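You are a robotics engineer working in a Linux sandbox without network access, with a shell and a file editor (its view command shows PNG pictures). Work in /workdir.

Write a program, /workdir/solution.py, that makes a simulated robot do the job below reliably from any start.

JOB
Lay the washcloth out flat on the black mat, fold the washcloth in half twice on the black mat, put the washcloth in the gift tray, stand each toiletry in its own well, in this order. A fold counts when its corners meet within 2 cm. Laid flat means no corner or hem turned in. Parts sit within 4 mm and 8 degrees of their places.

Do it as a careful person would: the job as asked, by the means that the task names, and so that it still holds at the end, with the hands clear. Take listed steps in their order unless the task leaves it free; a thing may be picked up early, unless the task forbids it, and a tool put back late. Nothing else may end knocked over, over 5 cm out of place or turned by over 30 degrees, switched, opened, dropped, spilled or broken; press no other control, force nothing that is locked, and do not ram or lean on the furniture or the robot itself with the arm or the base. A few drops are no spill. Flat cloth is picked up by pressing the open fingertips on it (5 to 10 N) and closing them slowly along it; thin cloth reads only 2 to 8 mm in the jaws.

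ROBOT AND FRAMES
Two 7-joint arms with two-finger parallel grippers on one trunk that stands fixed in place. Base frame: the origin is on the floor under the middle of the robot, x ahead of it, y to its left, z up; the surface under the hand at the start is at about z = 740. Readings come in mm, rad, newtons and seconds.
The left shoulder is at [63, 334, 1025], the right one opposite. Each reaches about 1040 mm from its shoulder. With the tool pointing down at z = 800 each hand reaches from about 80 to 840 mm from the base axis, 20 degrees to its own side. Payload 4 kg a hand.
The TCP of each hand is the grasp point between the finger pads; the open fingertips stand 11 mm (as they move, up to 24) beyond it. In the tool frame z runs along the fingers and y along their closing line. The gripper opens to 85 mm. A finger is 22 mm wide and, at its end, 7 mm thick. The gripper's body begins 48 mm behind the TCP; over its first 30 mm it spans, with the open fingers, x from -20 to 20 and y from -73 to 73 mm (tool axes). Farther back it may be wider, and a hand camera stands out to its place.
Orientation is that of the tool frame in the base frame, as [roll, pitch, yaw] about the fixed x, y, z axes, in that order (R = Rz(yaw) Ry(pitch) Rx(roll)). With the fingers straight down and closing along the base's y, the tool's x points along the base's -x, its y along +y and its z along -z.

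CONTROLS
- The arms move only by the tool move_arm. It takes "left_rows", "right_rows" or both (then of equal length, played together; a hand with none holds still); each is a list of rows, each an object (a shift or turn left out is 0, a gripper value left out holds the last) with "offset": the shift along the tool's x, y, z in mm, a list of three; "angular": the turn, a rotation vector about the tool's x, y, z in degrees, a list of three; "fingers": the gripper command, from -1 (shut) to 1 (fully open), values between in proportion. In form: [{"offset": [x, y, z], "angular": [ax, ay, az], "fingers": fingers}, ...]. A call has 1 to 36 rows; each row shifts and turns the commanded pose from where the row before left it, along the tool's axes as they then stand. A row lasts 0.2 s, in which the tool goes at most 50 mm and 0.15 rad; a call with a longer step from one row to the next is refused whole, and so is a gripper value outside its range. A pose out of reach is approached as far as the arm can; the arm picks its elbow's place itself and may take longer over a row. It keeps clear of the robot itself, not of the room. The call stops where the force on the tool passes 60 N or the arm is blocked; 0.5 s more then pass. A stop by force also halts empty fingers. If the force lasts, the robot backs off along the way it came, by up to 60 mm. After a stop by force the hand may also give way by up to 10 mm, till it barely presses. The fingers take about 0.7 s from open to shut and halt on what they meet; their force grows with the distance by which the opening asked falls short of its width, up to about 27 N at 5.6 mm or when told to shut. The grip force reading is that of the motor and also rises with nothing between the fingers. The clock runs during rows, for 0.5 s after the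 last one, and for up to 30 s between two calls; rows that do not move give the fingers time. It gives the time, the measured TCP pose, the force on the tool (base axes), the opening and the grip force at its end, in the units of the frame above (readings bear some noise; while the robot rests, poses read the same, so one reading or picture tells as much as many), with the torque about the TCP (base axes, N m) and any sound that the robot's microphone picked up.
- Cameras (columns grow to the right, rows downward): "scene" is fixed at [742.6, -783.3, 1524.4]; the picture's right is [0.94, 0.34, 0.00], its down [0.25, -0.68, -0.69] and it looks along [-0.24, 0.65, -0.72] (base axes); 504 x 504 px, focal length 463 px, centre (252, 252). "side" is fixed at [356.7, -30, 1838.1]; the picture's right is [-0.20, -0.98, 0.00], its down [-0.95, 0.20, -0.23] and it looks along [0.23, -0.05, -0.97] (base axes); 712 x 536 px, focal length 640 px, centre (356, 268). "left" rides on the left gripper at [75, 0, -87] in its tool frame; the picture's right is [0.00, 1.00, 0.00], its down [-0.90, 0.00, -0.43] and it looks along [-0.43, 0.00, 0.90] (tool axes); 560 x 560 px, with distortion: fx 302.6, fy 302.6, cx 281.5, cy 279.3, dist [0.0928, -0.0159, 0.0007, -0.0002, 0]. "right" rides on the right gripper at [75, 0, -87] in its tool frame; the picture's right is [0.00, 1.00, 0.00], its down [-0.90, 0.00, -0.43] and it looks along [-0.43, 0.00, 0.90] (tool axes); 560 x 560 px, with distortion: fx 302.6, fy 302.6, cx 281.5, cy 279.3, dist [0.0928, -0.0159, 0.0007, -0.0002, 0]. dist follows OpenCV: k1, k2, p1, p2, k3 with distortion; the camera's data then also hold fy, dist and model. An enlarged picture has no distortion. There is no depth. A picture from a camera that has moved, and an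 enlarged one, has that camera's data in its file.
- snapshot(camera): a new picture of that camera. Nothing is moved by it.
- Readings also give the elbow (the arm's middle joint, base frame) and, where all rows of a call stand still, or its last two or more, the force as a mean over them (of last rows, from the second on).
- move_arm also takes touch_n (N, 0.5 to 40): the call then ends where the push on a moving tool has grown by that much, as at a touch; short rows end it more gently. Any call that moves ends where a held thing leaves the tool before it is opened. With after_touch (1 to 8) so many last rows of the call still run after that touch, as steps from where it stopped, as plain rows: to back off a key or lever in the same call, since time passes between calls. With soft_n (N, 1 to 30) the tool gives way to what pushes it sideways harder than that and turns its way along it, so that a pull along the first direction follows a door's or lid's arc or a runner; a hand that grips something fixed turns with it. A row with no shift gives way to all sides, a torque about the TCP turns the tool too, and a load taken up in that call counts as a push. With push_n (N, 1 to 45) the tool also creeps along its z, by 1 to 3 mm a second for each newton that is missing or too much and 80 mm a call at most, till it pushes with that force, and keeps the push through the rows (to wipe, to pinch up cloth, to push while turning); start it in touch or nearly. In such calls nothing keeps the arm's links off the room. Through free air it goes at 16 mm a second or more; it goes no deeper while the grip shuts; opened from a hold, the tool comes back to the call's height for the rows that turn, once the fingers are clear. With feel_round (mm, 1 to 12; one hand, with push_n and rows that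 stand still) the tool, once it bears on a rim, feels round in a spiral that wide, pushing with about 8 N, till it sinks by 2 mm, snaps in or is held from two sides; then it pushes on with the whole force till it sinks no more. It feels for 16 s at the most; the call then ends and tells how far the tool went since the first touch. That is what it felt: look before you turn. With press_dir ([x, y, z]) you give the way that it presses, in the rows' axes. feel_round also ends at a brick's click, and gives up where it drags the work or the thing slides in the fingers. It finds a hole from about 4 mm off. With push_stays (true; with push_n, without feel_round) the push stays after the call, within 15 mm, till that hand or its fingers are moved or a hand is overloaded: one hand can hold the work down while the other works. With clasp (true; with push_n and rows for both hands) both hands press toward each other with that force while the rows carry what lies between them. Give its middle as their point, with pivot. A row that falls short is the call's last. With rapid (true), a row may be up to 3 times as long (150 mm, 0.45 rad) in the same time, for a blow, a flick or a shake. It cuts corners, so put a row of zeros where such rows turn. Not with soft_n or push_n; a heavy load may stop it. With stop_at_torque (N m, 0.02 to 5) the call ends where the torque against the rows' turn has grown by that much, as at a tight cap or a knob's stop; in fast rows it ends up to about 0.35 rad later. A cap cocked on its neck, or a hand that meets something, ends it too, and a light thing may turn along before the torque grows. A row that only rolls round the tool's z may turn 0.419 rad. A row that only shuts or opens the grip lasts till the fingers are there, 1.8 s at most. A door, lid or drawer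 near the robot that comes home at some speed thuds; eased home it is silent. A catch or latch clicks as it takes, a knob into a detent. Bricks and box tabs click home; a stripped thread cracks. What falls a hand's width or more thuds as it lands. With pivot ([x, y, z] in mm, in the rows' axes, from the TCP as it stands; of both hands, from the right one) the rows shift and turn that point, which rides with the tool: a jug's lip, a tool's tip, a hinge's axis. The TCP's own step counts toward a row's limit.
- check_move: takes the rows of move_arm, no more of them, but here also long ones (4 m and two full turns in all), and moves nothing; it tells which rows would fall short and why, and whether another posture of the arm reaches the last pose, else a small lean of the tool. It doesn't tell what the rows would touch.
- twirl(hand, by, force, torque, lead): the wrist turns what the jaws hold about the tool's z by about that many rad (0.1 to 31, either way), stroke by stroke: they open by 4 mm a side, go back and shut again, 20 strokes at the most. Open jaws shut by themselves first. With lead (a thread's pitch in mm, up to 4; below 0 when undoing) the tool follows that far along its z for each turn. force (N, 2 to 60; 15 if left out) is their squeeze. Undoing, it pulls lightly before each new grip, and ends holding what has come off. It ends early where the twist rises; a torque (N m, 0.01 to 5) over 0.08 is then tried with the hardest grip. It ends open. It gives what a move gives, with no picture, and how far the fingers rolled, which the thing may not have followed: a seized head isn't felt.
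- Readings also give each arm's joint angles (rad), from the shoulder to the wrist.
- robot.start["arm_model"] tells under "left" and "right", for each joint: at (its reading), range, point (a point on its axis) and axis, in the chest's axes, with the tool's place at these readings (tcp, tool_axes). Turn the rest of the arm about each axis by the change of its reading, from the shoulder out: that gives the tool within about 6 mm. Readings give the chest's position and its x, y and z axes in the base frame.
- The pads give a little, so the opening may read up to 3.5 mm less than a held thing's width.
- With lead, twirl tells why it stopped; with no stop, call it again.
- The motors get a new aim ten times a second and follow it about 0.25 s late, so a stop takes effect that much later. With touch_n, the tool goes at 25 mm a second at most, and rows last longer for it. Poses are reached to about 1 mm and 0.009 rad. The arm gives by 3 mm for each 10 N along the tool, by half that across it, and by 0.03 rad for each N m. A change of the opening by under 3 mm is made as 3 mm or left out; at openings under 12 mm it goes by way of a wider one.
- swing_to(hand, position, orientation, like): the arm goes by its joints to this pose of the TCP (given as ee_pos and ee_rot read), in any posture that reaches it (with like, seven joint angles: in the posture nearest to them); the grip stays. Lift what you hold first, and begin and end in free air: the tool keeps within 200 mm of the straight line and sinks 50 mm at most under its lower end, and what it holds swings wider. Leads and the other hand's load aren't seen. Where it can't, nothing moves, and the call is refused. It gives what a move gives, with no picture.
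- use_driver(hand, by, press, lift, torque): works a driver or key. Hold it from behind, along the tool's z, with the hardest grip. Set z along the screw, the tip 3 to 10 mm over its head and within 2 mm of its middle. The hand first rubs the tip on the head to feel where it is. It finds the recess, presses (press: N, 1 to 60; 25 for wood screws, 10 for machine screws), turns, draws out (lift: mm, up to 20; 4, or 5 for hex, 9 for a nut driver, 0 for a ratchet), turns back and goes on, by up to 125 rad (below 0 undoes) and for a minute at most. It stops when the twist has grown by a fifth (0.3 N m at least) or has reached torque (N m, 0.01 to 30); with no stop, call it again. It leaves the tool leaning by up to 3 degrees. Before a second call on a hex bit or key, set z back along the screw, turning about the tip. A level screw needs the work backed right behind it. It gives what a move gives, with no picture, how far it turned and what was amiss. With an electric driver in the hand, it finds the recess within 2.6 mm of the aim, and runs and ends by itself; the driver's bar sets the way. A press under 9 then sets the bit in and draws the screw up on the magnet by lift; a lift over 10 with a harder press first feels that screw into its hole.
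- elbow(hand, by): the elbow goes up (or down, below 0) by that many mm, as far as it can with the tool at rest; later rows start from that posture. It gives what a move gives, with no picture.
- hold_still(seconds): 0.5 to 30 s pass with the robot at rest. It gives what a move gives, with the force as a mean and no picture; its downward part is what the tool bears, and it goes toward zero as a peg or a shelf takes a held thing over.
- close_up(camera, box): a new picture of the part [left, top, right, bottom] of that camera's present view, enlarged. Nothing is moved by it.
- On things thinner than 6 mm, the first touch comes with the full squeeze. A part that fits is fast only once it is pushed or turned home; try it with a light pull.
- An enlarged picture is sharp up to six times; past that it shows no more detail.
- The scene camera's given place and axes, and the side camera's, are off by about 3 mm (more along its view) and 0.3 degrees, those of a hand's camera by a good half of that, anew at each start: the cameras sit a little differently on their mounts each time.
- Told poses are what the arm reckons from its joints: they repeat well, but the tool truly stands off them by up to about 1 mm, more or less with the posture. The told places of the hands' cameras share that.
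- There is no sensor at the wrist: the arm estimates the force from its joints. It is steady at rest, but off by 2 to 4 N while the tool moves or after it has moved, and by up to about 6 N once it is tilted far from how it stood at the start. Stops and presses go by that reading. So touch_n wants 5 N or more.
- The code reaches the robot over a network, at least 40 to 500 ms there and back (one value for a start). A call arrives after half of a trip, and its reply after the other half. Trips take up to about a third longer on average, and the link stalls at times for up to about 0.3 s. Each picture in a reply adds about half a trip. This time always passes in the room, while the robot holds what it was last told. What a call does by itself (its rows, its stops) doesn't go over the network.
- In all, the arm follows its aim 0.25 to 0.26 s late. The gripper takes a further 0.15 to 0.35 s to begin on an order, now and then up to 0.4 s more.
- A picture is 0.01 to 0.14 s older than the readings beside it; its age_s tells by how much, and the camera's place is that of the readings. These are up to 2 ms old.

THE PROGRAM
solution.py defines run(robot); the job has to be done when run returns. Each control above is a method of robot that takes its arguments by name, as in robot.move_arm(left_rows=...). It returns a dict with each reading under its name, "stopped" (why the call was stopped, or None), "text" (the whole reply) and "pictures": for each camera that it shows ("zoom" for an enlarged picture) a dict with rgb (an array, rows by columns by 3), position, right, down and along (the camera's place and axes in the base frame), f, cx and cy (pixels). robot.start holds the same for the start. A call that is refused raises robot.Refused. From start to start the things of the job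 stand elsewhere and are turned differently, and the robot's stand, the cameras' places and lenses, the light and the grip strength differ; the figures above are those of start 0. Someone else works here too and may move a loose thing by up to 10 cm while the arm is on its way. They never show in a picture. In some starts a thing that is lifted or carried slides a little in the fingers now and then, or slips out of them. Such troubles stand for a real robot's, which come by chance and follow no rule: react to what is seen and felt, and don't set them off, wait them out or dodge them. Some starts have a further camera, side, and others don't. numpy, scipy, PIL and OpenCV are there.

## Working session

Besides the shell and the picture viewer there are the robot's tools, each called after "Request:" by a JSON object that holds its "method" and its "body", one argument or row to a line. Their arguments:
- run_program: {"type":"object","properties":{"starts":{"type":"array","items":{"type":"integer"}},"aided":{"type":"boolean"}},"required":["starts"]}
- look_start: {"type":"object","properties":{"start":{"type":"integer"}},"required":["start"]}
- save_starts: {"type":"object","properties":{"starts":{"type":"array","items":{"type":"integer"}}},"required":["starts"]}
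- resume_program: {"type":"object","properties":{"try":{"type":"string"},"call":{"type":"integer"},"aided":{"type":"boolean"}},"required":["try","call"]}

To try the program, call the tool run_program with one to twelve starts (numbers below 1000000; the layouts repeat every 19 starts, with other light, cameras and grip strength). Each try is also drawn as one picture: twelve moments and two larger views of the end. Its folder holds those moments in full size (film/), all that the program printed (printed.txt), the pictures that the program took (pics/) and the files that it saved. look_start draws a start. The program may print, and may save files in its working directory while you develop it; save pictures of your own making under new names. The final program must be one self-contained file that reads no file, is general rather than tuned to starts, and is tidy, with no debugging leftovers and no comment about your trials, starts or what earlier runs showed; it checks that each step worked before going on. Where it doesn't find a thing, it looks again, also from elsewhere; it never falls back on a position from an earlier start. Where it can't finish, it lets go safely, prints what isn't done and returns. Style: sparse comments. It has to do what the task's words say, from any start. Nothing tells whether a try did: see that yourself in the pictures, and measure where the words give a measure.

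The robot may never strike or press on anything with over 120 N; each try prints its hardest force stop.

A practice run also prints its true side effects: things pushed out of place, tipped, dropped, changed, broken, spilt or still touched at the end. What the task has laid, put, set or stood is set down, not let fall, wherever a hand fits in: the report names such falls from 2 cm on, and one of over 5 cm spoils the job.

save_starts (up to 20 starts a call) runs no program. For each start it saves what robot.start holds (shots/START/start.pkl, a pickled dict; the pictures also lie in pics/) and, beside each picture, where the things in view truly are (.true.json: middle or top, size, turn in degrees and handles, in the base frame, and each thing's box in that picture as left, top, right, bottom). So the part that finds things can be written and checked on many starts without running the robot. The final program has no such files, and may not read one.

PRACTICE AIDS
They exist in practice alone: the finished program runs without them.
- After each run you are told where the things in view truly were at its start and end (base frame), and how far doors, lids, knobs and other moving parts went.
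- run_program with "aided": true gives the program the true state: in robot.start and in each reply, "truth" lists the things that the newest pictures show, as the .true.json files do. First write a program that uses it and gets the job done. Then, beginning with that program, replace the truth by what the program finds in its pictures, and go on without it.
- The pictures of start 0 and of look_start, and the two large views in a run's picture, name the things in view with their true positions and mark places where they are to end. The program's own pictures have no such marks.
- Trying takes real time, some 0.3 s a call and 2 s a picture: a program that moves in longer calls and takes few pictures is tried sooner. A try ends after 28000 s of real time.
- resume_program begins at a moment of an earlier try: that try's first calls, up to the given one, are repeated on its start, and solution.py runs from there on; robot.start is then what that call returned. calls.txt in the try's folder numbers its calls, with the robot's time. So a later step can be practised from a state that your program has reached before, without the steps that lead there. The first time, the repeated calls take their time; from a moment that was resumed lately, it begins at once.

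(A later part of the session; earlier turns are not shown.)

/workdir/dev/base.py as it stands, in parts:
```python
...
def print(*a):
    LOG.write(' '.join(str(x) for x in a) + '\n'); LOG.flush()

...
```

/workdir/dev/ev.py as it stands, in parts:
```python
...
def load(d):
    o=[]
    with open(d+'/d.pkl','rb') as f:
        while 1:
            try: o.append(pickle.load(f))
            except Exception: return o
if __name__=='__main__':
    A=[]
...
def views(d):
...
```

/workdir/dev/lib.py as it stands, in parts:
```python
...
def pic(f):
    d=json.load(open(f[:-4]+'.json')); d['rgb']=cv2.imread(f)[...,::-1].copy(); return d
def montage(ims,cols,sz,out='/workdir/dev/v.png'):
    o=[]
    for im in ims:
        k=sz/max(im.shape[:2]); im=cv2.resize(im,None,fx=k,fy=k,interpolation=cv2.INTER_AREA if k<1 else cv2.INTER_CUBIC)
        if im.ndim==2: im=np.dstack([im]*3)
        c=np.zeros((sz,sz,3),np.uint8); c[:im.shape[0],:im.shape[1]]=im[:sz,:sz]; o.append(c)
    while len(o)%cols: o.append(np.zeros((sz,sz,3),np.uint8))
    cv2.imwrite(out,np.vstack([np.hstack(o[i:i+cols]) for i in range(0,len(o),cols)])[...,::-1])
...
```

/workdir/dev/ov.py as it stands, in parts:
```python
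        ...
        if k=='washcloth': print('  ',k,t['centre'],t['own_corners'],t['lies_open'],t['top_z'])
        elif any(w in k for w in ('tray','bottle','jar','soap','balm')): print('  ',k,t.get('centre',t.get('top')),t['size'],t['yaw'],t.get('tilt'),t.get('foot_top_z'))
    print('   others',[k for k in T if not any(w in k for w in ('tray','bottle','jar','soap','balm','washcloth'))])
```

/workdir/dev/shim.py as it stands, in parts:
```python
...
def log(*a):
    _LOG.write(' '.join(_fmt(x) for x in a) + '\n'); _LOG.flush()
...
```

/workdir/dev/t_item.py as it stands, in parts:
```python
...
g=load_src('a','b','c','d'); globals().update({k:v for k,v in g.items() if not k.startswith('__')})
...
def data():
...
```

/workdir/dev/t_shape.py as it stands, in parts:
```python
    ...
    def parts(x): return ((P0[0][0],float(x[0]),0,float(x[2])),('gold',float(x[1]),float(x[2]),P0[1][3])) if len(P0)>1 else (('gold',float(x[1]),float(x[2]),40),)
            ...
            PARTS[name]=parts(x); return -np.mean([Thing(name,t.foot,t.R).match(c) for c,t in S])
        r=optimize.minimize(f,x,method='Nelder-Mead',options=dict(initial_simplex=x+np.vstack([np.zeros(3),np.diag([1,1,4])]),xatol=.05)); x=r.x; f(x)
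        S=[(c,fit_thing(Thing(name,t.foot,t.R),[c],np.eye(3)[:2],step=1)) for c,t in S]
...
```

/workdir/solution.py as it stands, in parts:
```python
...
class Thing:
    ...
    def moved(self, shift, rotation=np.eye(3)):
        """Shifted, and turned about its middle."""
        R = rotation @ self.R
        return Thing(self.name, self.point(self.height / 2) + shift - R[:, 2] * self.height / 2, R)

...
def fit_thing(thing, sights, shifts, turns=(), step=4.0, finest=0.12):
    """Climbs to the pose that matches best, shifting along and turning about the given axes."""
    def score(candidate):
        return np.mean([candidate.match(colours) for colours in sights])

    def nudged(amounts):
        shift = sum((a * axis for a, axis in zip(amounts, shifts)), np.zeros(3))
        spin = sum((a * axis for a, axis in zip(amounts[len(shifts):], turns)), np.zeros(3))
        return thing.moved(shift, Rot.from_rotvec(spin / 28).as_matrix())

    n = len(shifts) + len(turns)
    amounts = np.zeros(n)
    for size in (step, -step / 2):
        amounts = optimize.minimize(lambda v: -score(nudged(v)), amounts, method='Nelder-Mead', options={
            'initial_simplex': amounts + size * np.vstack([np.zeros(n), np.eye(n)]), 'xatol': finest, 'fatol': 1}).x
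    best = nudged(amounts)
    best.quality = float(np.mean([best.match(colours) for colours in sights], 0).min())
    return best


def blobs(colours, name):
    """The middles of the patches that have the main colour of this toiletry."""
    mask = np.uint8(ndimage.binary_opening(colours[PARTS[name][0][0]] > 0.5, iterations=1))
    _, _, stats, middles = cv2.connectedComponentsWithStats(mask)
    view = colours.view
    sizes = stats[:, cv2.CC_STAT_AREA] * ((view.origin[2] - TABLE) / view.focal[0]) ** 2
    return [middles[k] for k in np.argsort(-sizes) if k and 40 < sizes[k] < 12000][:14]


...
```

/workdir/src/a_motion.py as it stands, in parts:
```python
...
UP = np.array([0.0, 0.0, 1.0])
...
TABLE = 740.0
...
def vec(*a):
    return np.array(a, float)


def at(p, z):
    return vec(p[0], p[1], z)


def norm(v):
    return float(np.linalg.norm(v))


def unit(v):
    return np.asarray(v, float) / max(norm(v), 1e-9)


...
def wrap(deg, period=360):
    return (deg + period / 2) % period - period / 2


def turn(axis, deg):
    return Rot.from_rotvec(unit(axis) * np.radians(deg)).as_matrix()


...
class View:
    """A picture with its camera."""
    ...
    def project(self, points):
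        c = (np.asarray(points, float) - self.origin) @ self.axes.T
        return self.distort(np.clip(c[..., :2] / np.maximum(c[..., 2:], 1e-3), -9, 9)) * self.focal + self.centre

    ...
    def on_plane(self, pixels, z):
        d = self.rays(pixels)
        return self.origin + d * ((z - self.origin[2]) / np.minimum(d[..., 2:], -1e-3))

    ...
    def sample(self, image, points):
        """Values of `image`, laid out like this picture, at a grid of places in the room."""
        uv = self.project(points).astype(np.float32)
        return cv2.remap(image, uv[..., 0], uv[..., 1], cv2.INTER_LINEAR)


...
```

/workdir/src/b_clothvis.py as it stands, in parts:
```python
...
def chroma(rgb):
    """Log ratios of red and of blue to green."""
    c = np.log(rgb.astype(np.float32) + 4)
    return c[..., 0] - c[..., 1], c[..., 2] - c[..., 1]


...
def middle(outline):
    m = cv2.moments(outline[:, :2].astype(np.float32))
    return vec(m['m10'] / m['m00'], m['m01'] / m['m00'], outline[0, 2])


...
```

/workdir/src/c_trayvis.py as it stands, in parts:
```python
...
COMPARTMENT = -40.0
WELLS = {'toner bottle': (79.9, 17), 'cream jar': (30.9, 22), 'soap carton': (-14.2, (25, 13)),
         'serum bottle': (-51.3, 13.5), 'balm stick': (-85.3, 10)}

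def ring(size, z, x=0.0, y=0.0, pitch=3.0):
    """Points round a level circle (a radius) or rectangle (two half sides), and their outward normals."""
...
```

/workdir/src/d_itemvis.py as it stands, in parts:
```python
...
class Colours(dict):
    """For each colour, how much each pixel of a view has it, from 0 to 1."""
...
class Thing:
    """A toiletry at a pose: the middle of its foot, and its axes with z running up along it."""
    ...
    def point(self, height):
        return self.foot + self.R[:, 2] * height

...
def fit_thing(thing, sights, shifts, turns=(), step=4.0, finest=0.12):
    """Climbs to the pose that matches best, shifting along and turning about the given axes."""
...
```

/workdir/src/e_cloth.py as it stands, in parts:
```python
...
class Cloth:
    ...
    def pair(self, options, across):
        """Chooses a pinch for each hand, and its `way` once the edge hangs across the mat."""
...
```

View /workdir/runs/016_start23/film.png

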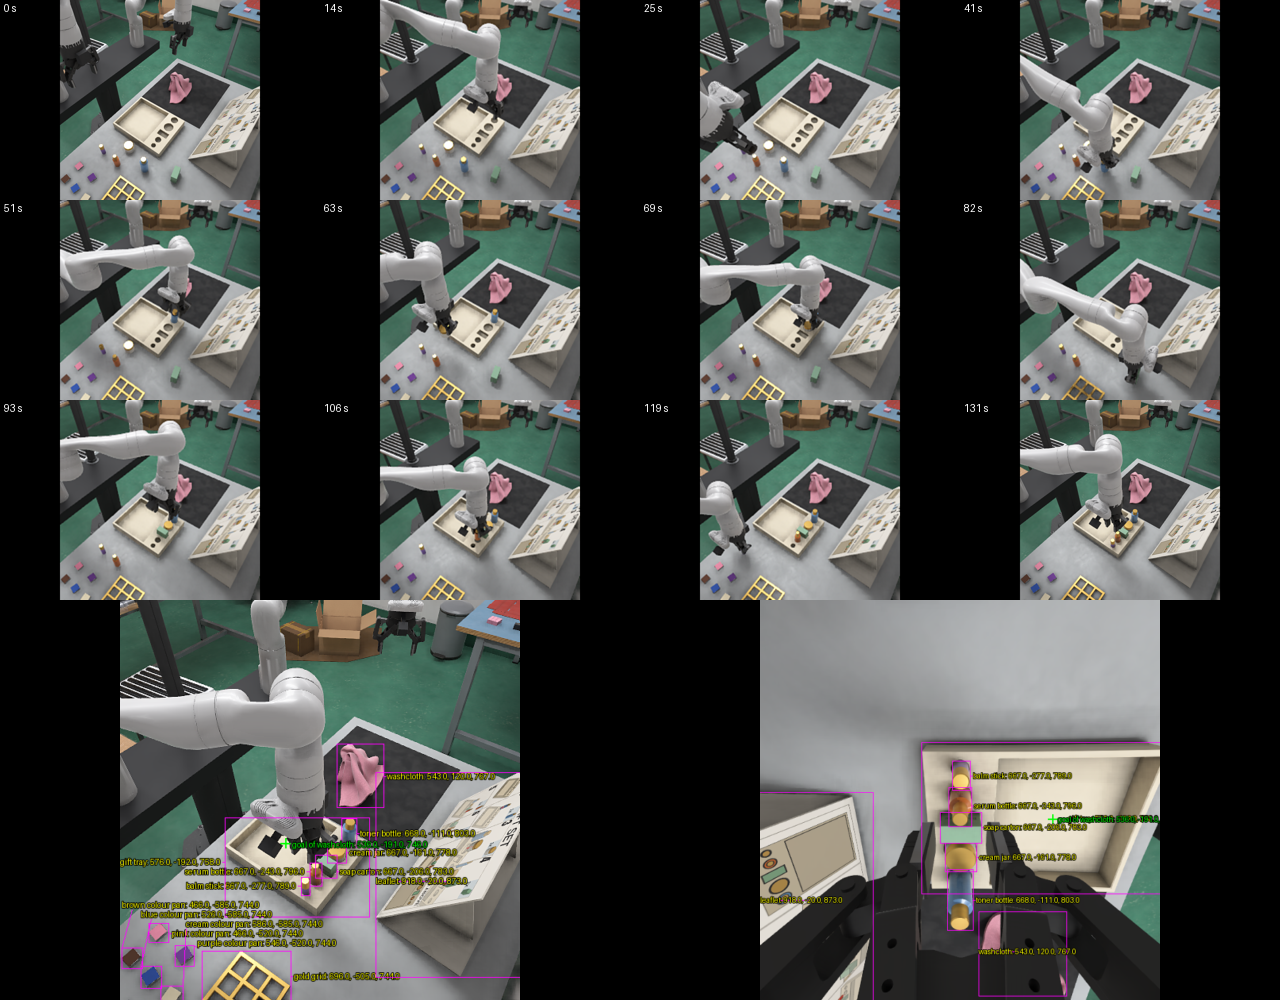

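```bash
cd /workdir && python3 - <<'EOF'
import pickle,numpy as np
d=pickle.load(open(f'shots/4/start.pkl','rb'))
print(str(d['arm_model']['right'])[:900])
for s in range(19):
    d=pickle.load(open(f'shots/{s}/start.pkl','rb')); print(s,d['arm_model']['right']['range'][0],d['arm_model']['left']['range'][0],end='; ')
EOF
grep -h "at its end" runs/0{08,09,10,15,16}_*/log.txt | grep -o -E "(left|right) hand.*joint [0-9]" | sed 's/ hand.*joint//' | sort | uniq -c
```

```text
{'at': [0.62116, 0.67108, 1.27758, 1.52507, -0.6456, 1.42681, -2.45219], 'range': [[-3.05433, 3.05433], [-2.19911, 2.19911], [-3.05433, 3.05433], [0.03491, 2.53073], [-3.05433, 3.05433], [-2.04204, 2.04204], [-3.05433, 3.05433]], 'point': [[60.0, -330.0, -128.4], [63.1, -334.4, 0.0], [173.2, -263.4, 164.8], [282.4, -183.0, 325.7], [444.4, -309.9, 292.0], [525.4, -376.5, 276.8], [525.5, -376.3, 109.3]], 'axis': [[0.0, 0.0, 1.0], [-0.582, 0.8132, 0.0], [-0.5057, -0.3619, -0.7832], [0.4415, 0.6714, -0.5953], [-0.7636, 0.6295, 0.1437], [0.6361, 0.7716, 0.0001], [0.0, -0.0002, 1.0]], 'slides': [False, False, False, False, False, False, False], 'tcp': [525.5, -376.3, -32.7], 'tool_axes': [[-1.0, 0.0, 0.0], [0.0, 1.0, 0.0002], [0.0, 0.0002, -1.0]]}
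0 [-3.05433, 3.05433] [-3.05433, 3.05433]; 1 [-3.05433, 3.05433] [-3.05433, 3.05433]; 2 [-3.05433, 3.05433] [-3.05433, 3.05433]; 3 [-3.05433, 3.05433] [-3.05433, 3.05433]; 4 [-3.05433, 3.05433] [-3.05433, 3.05433]; 5 [-3.05433, 3.05433] [-3.05433, 3.05433]; 6 [-3.05433, 3.05433] [-3.05433, 3.05433]; 7 [-3.05433, 3.05433] [-3.05433, 3.05433]; 8 [-3.05433, 3.05433] [-3.05433, 3.05433]; 9 [-3.05433, 3.05433] [-3.05433, 3.05433]; 10 [-3.05433, 3.05433] [-3.05433, 3.05433]; 11 [-3.05433, 3.05433] [-3.05433, 3.05433]; 12 [-3.05433, 3.05433] [-3.05433, 3.05433]; 13 [-3.05433, 3.05433] [-3.05433, 3.05433]; 14 [-3.05433, 3.05433] [-3.05433, 3.05433]; 15 [-3.05433, 3.05433] [-3.05433, 3.05433]; 16 [-3.05433, 3.05433] [-3.05433, 3.05433]; 17 [-3.05433, 3.05433] [-3.05433, 3.05433]; 18 [-3.05433, 3.05433] [-3.05433, 3.05433];       4 right 1
     12 right 4
      2 right 5
      8 right 6
      3 right 7
```

```bash
cd /workdir/dev && cat > t_lab.py <<'EOF'
from t_item import *
ims=[]
for s,name,d,v,t in data():
    if name=='soap carton' and d['tag'] in (name,'held') and s in (0,12):
        th=Thing(name,np.array(t['centre'])-UP*25,turn(UP,t['yaw'])); th=fit_thing(th,[Colours(v,v.cast)],np.eye(3)[:2])
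        sg=np.sign((v.origin-th.foot)@th.R[:,0]); a=np.linspace(-25,25,200)
        G=th.point(25)+sg*12*th.R[:,0]+sg*a[None,:,None]*th.R[:,1]-a[:,None,None]*th.R[:,2]
        im=v.sample(v.rgb,G); ims.append(im); print((1-im[:,20:180,1].mean(1)/np.median(im[:,20:180,1],1))[::4].round(2))
from lib import *
ims.append(cv2.imread('/workdir/runs/016_start23/film/'+sorted(os.listdir('/workdir/runs/016_start23/film'))[6])[...,::-1][100:350,150:400])
ims.append(cv2.imread('/workdir/runs/016_start23/film/'+sorted(os.listdir('/workdir/runs/016_start23/film'))[7])[...,::-1][230:480,190:440])
montage(ims,6,280)
EOF
python3 t_lab.py | head -8
```

```text
[ 0.   -0.    0.01 -0.    0.   -0.   -0.   -0.    0.   -0.   -0.   -0.    0.    0.    0.    0.02  0.01  0.06  0.05  0.02 -0.    0.    0.    0.01  0.    0.   -0.   -0.    0.    0.01  0.    0.    0.
  0.    0.01  0.04  0.02  0.01 -0.   -0.01 -0.01 -0.01 -0.   -0.01  0.   -0.    0.01  0.01 -0.   -0.01]
[ 0.    0.    0.    0.    0.01  0.    0.   -0.    0.   -0.    0.    0.   -0.    0.    0.02  0.02  0.04  0.08  0.13  0.    0.    0.01  0.    0.    0.01 -0.   -0.   -0.   -0.01  0.   -0.   -0.   -0.
  0.04  0.06  0.05  0.05  0.01 -0.   -0.   -0.01 -0.01 -0.   -0.01 -0.01 -0.01 -0.   -0.02 -0.02  0.08]
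[ 0.    0.    0.    0.01 -0.    0.    0.    0.   -0.01  0.    0.    0.01  0.   -0.    0.    0.03  0.02  0.11  0.13  0.   -0.    0.   -0.    0.   -0.   -0.01 -0.    0.   -0.   -0.01  0.    0.    0.
  0.04  0.05  0.07  0.07  0.07  0.01 -0.01 -0.01 -0.01 -0.    0.    0.    0.01  0.   -0.01 -0.01  0.  ]
[ 0.   -0.    0.    0.01 -0.    0.01 -0.    0.01  0.    0.01 -0.   -0.   -0.   -0.01  0.01  0.03  0.09  0.13  0.14 -0.1  -0.01 -0.01 -0.    0.    0.   -0.   -0.   -0.    0.   -0.   -0.01 -0.    0.
  0.07  0.1   0.12  0.1   0.13 -0.   -0.   -0.01 -0.01 -0.   -0.   -0.01 -0.01 -0.   -0.   -0.01 -0.01]
```

View /workdir/dev/v.png

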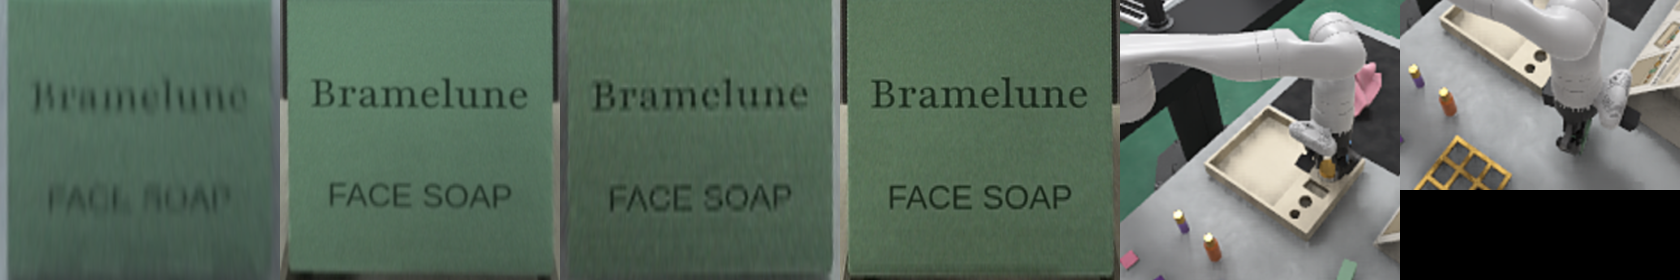

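```bash
cd /workdir && cat > src/d_itemvis.py <<'EOF'


# ---------------------------------------------------------------- seeing the toiletries

# Hue and its tolerance in degrees, and the least strength, in the plane of `chroma`.
COLOURS = {'gold': (-78, 25, 0.3), 'orange': (-31, 21, 0.22), 'blue': (136, 25, 0.11),
           'purple': (66, 22, 0.14), 'green': (-144, 25, 0.14)}
# The parts from the foot up: colour, radius or half sides, bottom, top.
PARTS = {'toner bottle': (('blue', 16, 0, 72), ('gold', 10.3, 72, 90)),
         'cream jar': (('white', 21, 0, 28), ('gold', 20.3, 28, 40)),
         'soap carton': (('green', (12, 24), 0, 50),),
         'serum bottle': (('orange', 12.5, 0, 52), ('gold', 7.5, 52, 76)),
         'balm stick': (('purple', 9, 0, 41), ('gold', 8.7, 41, 62))}


class Colours(dict):
    """For each colour, how much each pixel of a view has it, from 0 to 1; under 'white', the log brightness."""

    def __init__(self, view, cast):
        super().__init__()
        self.view = view
        rgb = cv2.GaussianBlur(view.rgb.astype(np.float32), (0, 0), 0.7)
        red, blue = chroma(rgb)
        red, blue = red - cast[0], blue - cast[1]
        hue, strength = np.degrees(np.arctan2(blue, red)), np.hypot(red, blue)
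        for name, (wanted, tolerance, least) in COLOURS.items():
            self[name] = (np.clip((tolerance - np.abs(wrap(hue - wanted))) / 8 + 0.5, 0, 1)
                          * np.clip((strength / least - 1) * 1.7 + 0.5, 0, 1)).astype(np.float32)
        self['white'] = np.log(rgb[..., 1] + 10)
        self['gold'][self.glare(rgb)] = 1

    def glare(self, rgb):
        """Small round patches where a cap mirrors a lamp."""
        bright = (rgb[..., 0] > max(215, 0.93 * rgb[..., 0].max())) & (rgb[..., 1] > 195)
        _, labels, stats, _ = cv2.connectedComponentsWithStats(np.uint8(bright), connectivity=4)
        extent = stats[:, 2:4].max(1)
        small = extent * (self.view.origin[2] - TABLE - 60) / self.view.focal[0] < 60
        return (small & (stats[:, cv2.CC_STAT_AREA] > 0.25 * extent ** 2))[labels]


@functools.lru_cache(None)
def rims(size, low, high):
    return np.vstack([ring(size, z, pitch=3 if np.isscalar(size) else 99)[0] for z in (low, high)])


class Thing:
    """A toiletry at a pose: the middle of its foot, and its axes with z running from foot to top."""

    def __init__(self, name, foot, R):
        self.name, self.foot, self.R = name, foot, R
        self.parts = PARTS[name]
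        self.main = next(part for part in self.parts if part[0] != 'white')
        self.height = self.parts[-1][3]
        self.middle = self.point(self.height / 2)
        self.round = np.isscalar(self.main[1])
        self.size = np.r_[2 * np.broadcast_to(self.parts[0][1], 2), self.height]
        self.upright = R[2, 2] > 0.98
        self.score = self.quality = 0.0

    def point(self, height):
        return self.foot + self.R[:, 2] * height

    def moved(self, shift, rotation=np.eye(3)):
        """Shifted, and turned about its middle."""
        R = rotation @ self.R
        return Thing(self.name, self.middle + shift - R[:, 2] * self.height / 2, R)

    def carried(self, before, after):
        """Where it is once the hand that holds it has gone from one pose to another."""
        rotation = after[1] @ before[1].T
        return Thing(self.name, after[0] + rotation @ (self.foot - before[0]), rotation @ self.R)

    def surface(self):
        rings = [ring(size, z, pitch=6)[0] for _, size, low, high in self.parts for z in np.linspace(low, high, 5)]
        return self.foot + np.vstack(rings) @ self.R.T

    def levels(self):
        """The heights of its lowest and highest points."""
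        z = self.foot[2] + np.vstack([rims(*part[1:]) for part in self.parts]) @ self.R[2]
        return z.min(), z.max()

    def hulls(self, view):
        return [cv2.convexHull(view.project(self.foot + rims(*part[1:]) @ self.R.T).astype(np.float32))[:, 0]
                for part in self.parts]

    def match(self, colours):
        """How well the parts' outlines divide their colours from the rest of the picture, up to 1."""
        view = colours.view
        scale = view.focal[0] / max(60, (self.middle - view.origin) @ view.axes[2])
        offsets = np.maximum(vec(0.4, 0.9, 1.8, 3.5) * scale, vec(0.7, 1.2, 1.8, 2.5))
        total = 0.0
        for (colour, *_), hull in zip(self.parts, self.hulls(view)):
            sides = np.roll(hull, -1, 0) - hull
            lengths = np.linalg.norm(sides, axis=1) + 1e-6
            run = np.r_[0, np.cumsum(lengths)]
            marks = (np.arange(120) + 0.5) * run[-1] / 120
            k = np.searchsorted(run, marks) - 1
            along = sides[k] / lengths[k, None]
            points = hull[k] + along * (marks - run[k])[:, None]
            probes = np.float32(points + np.r_[-offsets, offsets][:, None, None] * along[:, ::-1] * (1, -1))
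            values = cv2.remap(colours[colour], probes[..., 0], probes[..., 1], cv2.INTER_LINEAR,
                               borderMode=cv2.BORDER_REPLICATE)
            steps = (values[:4] - values[4:]) * view.inside(points)
            total += np.minimum(2 * np.abs(steps[:2]), 0.3).mean() if colour == 'white' else steps.mean()
        return total / len(self.parts)

    def coverage(self, colours):
        """For each coloured part, how much more of its colour lies where it shows than just round it."""
        view = colours.view
        hulls = self.hulls(view)
        margin = int(np.ceil(3 * view.focal[0] / norm(self.middle - view.origin)))
        labels = np.zeros(view.rgb.shape[:2], np.uint8)
        from_top = (view.origin - self.point(self.parts[0][3])) @ self.R[:, 2] > 0
        for k in range(len(hulls))[::1 if from_top else -1]:
            cv2.fillConvexPoly(labels, np.int32(hulls[k] * 16), k + 1, shift=4)
        found = []
        for k, (colour, *_) in enumerate(self.parts):
            inside = labels == k + 1
            around = (cv2.dilate(np.uint8(inside), None, iterations=margin) > 0) & ~inside
            if colour != 'white':
                found.append(colours[colour][inside].mean() - colours[colour][around].mean() if around.any() else 0.0)
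        return found


def fit_thing(thing, sights, shifts, turns=(), step=4.0, finest=0.12):
    """Climbs to the pose that matches best, shifting along and turning about the given axes."""
    def score(candidate):
        return np.mean([candidate.match(colours) for colours in sights])

    def nudged(amounts):
        shift = sum((a * axis for a, axis in zip(amounts, shifts)), np.zeros(3))
        spin = sum((a * axis for a, axis in zip(amounts[len(shifts):], turns)), np.zeros(3))
        return thing.moved(shift, Rot.from_rotvec(spin / 28).as_matrix())

    turns = [axis for axis in turns if not (thing.round and abs(axis @ thing.R[:, 2]) > 0.95)]
    n = len(shifts) + len(turns)
    amounts = np.zeros(n)
    for size in (step, -step / 2):
        amounts = optimize.minimize(lambda v: -score(nudged(v)), amounts, method='Nelder-Mead', options={
            'initial_simplex': amounts + size * np.vstack([np.zeros(n), np.eye(n)]), 'xatol': finest, 'fatol': 1}).x
    best = nudged(amounts)
    best.score = score(best)
    best.quality = np.mean([best.coverage(colours) for colours in sights], 0).min()
    return best


def patches(colours, name):
    """The middles of the patches that have the main colour of this toiletry."""
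    colour = next(part[0] for part in PARTS[name] if part[0] != 'white')
    _, _, stats, middles = cv2.connectedComponentsWithStats(np.uint8(colours[colour] > 0.5))
    sizes = stats[:, cv2.CC_STAT_AREA] * ((colours.view.origin[2] - TABLE) / colours.view.focal[0]) ** 2
    return [middles[k] for k in np.argsort(-sizes) if k and 40 < sizes[k] < 12000][:16]


def attitudes(name, fallen):
    """The ways the toiletry can stand, and with `fallen` also those it can lie in."""
    yaws = [turn(UP, yaw) for yaw in range(0, 360, 15)]
    lying = [R @ turn((0, 1, 0), 90) for R in yaws] if fallen else []
    if np.isscalar(PARTS[name][0][1]):
        return [np.eye(3)] + lying + [turn((0, 1, 0), 180)] * (fallen and PARTS[name][0][0] == 'white')
    return yaws[:12] + lying[:12]


def search_thing(name, sights, ways, floors):
    """Poses the toiletry may have, resting in one of `ways` at one of the heights `floors`, the best first."""
    guesses = []
    for R, floor in itertools.product(ways, floors):
        model = Thing(name, np.zeros(3), R)
        model = model.moved(UP * (floor - model.levels()[0]))
        centre = model.point(np.mean(model.main[2:]))
        for colours in sights:
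            if name not in colours:
                colours[name] = patches(colours, name)
            for pixel in colours[name]:
                place = colours.view.on_plane(pixel, centre[2])
                behind = unit(at(place - colours.view.origin, 0)) * (14 if R[2, 2] < -0.5 else 0)
                thing = model.moved(place + behind - centre)
                guesses.append((np.mean([thing.match(c) for c in sights]), thing))
    guesses.sort(key=lambda guess: -guess[0])
    found = []
    for kind in (1, 0, -1):
        found += [fit_thing(thing, sights, np.eye(3)[:2 + (len(floors) > 1)], [UP], finest=0.25)
                  for thing in [thing for _, thing in guesses if round(thing.R[2, 2]) == kind][:5]]
    log('SEARCH', name, *[(t.middle, t.R[2, 2], t.score, t.quality) for t in sorted(found, key=lambda t: -t.score)[:1]])  # DEV
    return sorted(filter(convincing, found), key=lambda thing: -thing.score)


def convincing(thing):
    return thing.quality > (0.58 if thing.main is thing.parts[-1] and thing.R[2, 2] > -0.5 else 0.35)


def read_label(carton, sights):
    """The carton's pose, turned so that the longer line of its print is the upper one."""
    view = max((colours.view for colours in sights), key=lambda v: abs(unit(v.origin - carton.middle) @ carton.R[:, 0]))
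    face = carton.middle + carton.R[:, 0] * np.sign((view.origin - carton.middle) @ carton.R[:, 0]) * carton.size[0] / 2
    steps = np.arange(-21.5, 21.6, 0.25)
    readings = []
    for quarter in range(4):
        turned = carton.moved(0, turn(carton.R[:, 0], 90 * quarter))
        light = view.sample(view.rgb[..., 1].astype(np.float32),
                            face + steps[:, None, None] * turned.R[:, 2] + steps[:, None] * turned.R[:, 1])
        light = ndimage.gaussian_filter(light, 1) + 1
        ink = np.maximum(0.92 - light / ndimage.grey_closing(light, 15), 0)
        upper, lower, rest = (ink[np.abs(steps - row) < 4].sum(0) + 1e-6 for row in (9, -9, 0))
        spread = [np.average(np.abs(steps), weights=line) for line in (upper, lower)]
        readings.append((round(float((upper + lower - 2 * rest).sum()), 0), spread[0] - spread[1], turned))
    lines = max((readings[::2], readings[1::2]), key=lambda pair: pair[0][0] + pair[1][0])
    log('LABEL', [r[:2] for r in readings])  # DEV
    return max(lines, key=lambda reading: reading[1])[2]
EOF
sed -i 's/readings.append((round(float((upper + lower - 2 \* rest).sum()), 0), /readings.append(((upper + lower - 2 * rest).sum(), /' src/d_itemvis.py
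cat > dev/t_surv2.py <<'EOF'
from t_item import *
from ev import views
def V(m):
    v=View(pic(m['file'])); v.origin=m['origin']; v.axes=m['axes']; return v
if __name__=='__main__':
  for s in range(20,30):
    d=f'/workdir/runs/016_start{s}'; M=[m for m in views(d) if m['cast'] is not None]
    S=[m for m in M if m['origin'][2]>1150]; S=S[-3:-1] if s==21 else S[-8:-6] if s==22 else S[:2]
    C=[Colours(V(m),m['cast']) for m in S]; T={t['name']:t for m in S for t in m['truth']}; o=''; t0=time.time()
    for n in PARTS:
        if n not in T or T[n]['foot_top_z'][0]>750: continue
        g['convincing']=lambda t:True
        f=search_thing(n,C,attitudes(n,True),[740,770]); ok=[x for x in f if norm(x.middle-T[n]['centre'])<12]; bad=[x for x in f if norm(x.middle-T[n]['centre'])>45]
        o+=' | %s %s/%s'%(n[:3],'%d %.2f q%.2f'%(f.index(ok[0]),ok[0].score,ok[0].quality)+'z%d'%ok[0].R[2,2] if ok else '----','%.2f'%max(b.quality for b in bad) if bad else '----')
    print(s,o,round(time.time()-t0))
    o=''
    for m in M:
        for t in m['truth']:
            if 'zoom' in m['file'] and t['name'] in PARTS and t['foot_top_z'][0]<742 and t['tilt']==0 and norm((m['pose'][0]-t['centre'])[:2])<25:
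                th=fit_thing(Thing(t['name'],at(t['centre'],740),turn(UP,t['yaw'])),[Colours(V(m),m['cast'])],np.eye(3)[:2],[UP],2); o+=' %s%d'%(t['name'][:2],th.quality*100)+(str((th.foot-t['centre'])[:2].round(1).tolist()) if 'jar' in t['name'] else '')
    print('   ',o)
EOF
cd dev; python3 t_surv2.py
```

```text
20  | ton 0 0.63 q0.73z1/0.22 | cre 0 0.47 q0.85z1/0.17 | soa 0 0.91 q0.93z1/---- | ser 0 0.77 q0.77z1/0.03 | bal 0 0.44 q0.59z1/0.00 7
     to85 to86 to71 cr93[0.2, 0.7] cr0[-0.2, 1.2] cr0[-0.4, 1.5] so96 so98 so98 se67 se87 se71 ba72 ba0 ba0
21  | cre 0 0.49 q0.87z1/0.23 | soa 0 0.90 q0.93z0/---- | ser 0 0.64 q0.68z1/0.13 | bal 0 0.54 q0.71z1/0.19 5
     to84 to88 to85 cr90[0.7, 1.3] cr90[0.8, 1.0] so96 so97 so98 se66 se0 se0 ba78 ba90 ba0
22  | bal 0 0.71 q0.61z0/0.00 1
     to79 to83 to90 cr93[0.6, -0.1] cr0[0.0, 0.0] cr0[-0.4, 0.1] so96 so97 so97 se68 se0 se0 ba74 ba0 ba0
23  | ton 0 0.62 q0.76z1/0.23 | cre 0 0.45 q0.84z1/0.06 | soa 0 0.88 q0.92z1/---- | ser 0 0.74 q0.70z1/0.05 | bal 0 0.47 q0.53z1/0.00 7
     to81 to84 to88 cr93[-0.2, 0.1] cr0[-0.6, -0.4] cr0[-0.6, -0.2] so96 so97 so97 se69 se85 se0 ba79 ba0 ba0
24  | ton 0 0.73 q0.81z1/0.30 | cre 0 0.50 q0.87z1/0.50 | soa 0 0.85 q0.90z0/---- | ser 0 0.62 q0.64z1/0.03 | bal 0 0.48 q0.33z1/0.00 6
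     to80 to87 to92 cr92[0.3, 0.2] cr91[0.4, -0.1] so96 so98 so97 se66 se0 se31 ba78 ba0 ba0
25  | ton 0 0.61 q0.73z1/-0.06 | cre 0 0.53 q0.92z1/0.13 | soa 0 0.85 q0.91z1/---- | ser 0 0.76 q0.77z1/0.03 | bal 0 0.62 q0.73z1/0.00 6
     to84 to86 to89 cr91[0.1, 0.0] cr91[-0.1, 0.2] so95 so97 so97 so94 so98 so93 so98 so94 so98 so98 se66 se83 se71 ba82 ba91 ba0
26  | ton 0 0.61 q0.69z1/0.00 | cre 0 0.45 q0.84z1/0.14 | soa 0 0.91 q0.94z1/---- | ser 0 0.66 q0.69z1/0.02 | bal 0 0.50 q0.58z1/0.00 6
     to87 to88 to86 cr93[-0.7, -0.2] cr0[-0.8, -0.2] cr0[-1.1, 0.3] so97 so98 so98 se73 se82 se9 ba79 ba0 ba0
27  | ton 0 0.63 q0.72z1/0.28 | cre 1 0.46 q0.83z1/0.49 | soa 0 0.88 q0.91z1/---- | ser 0 0.65 q0.67z1/0.01 | bal 0 0.50 q0.67z1/0.00 7
     to76 to74 to70 cr88[1.4, -0.8] cr89[1.2, 0.2] so96 so96 so98 se67 se0 se0 ba63 ba0 ba0
28  | ton 0 0.66 q0.76z1/0.00 | cre 0 0.53 q0.91z1/0.21 | soa 0 0.77 q0.88z1/---- | ser 0 0.60 q0.58z1/-0.03 | bal 0 0.53 q0.70z1/0.00 7
     to82 to86 to90 cr94[0.3, -0.5] cr97[-0.4, -0.4] cr0[0.6, 0.1] so92 so98 so97 se66 se0 se10 ba75 ba0 ba0
29  | ton 0 0.72 q0.83z1/0.00 | cre 0 0.50 q0.87z1/0.22 | soa 0 0.82 q0.89z0/---- | ser 0 0.65 q0.67z1/0.04 | bal 0 0.54 q0.37z1/0.15 6
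     to79 to84 to89 cr95[0.1, 1.0] cr97[-0.4, 0.6] cr0[0.4, 2.2] so95 so98 so98 se66 se0 se0 ba83 ba0 ba0
```

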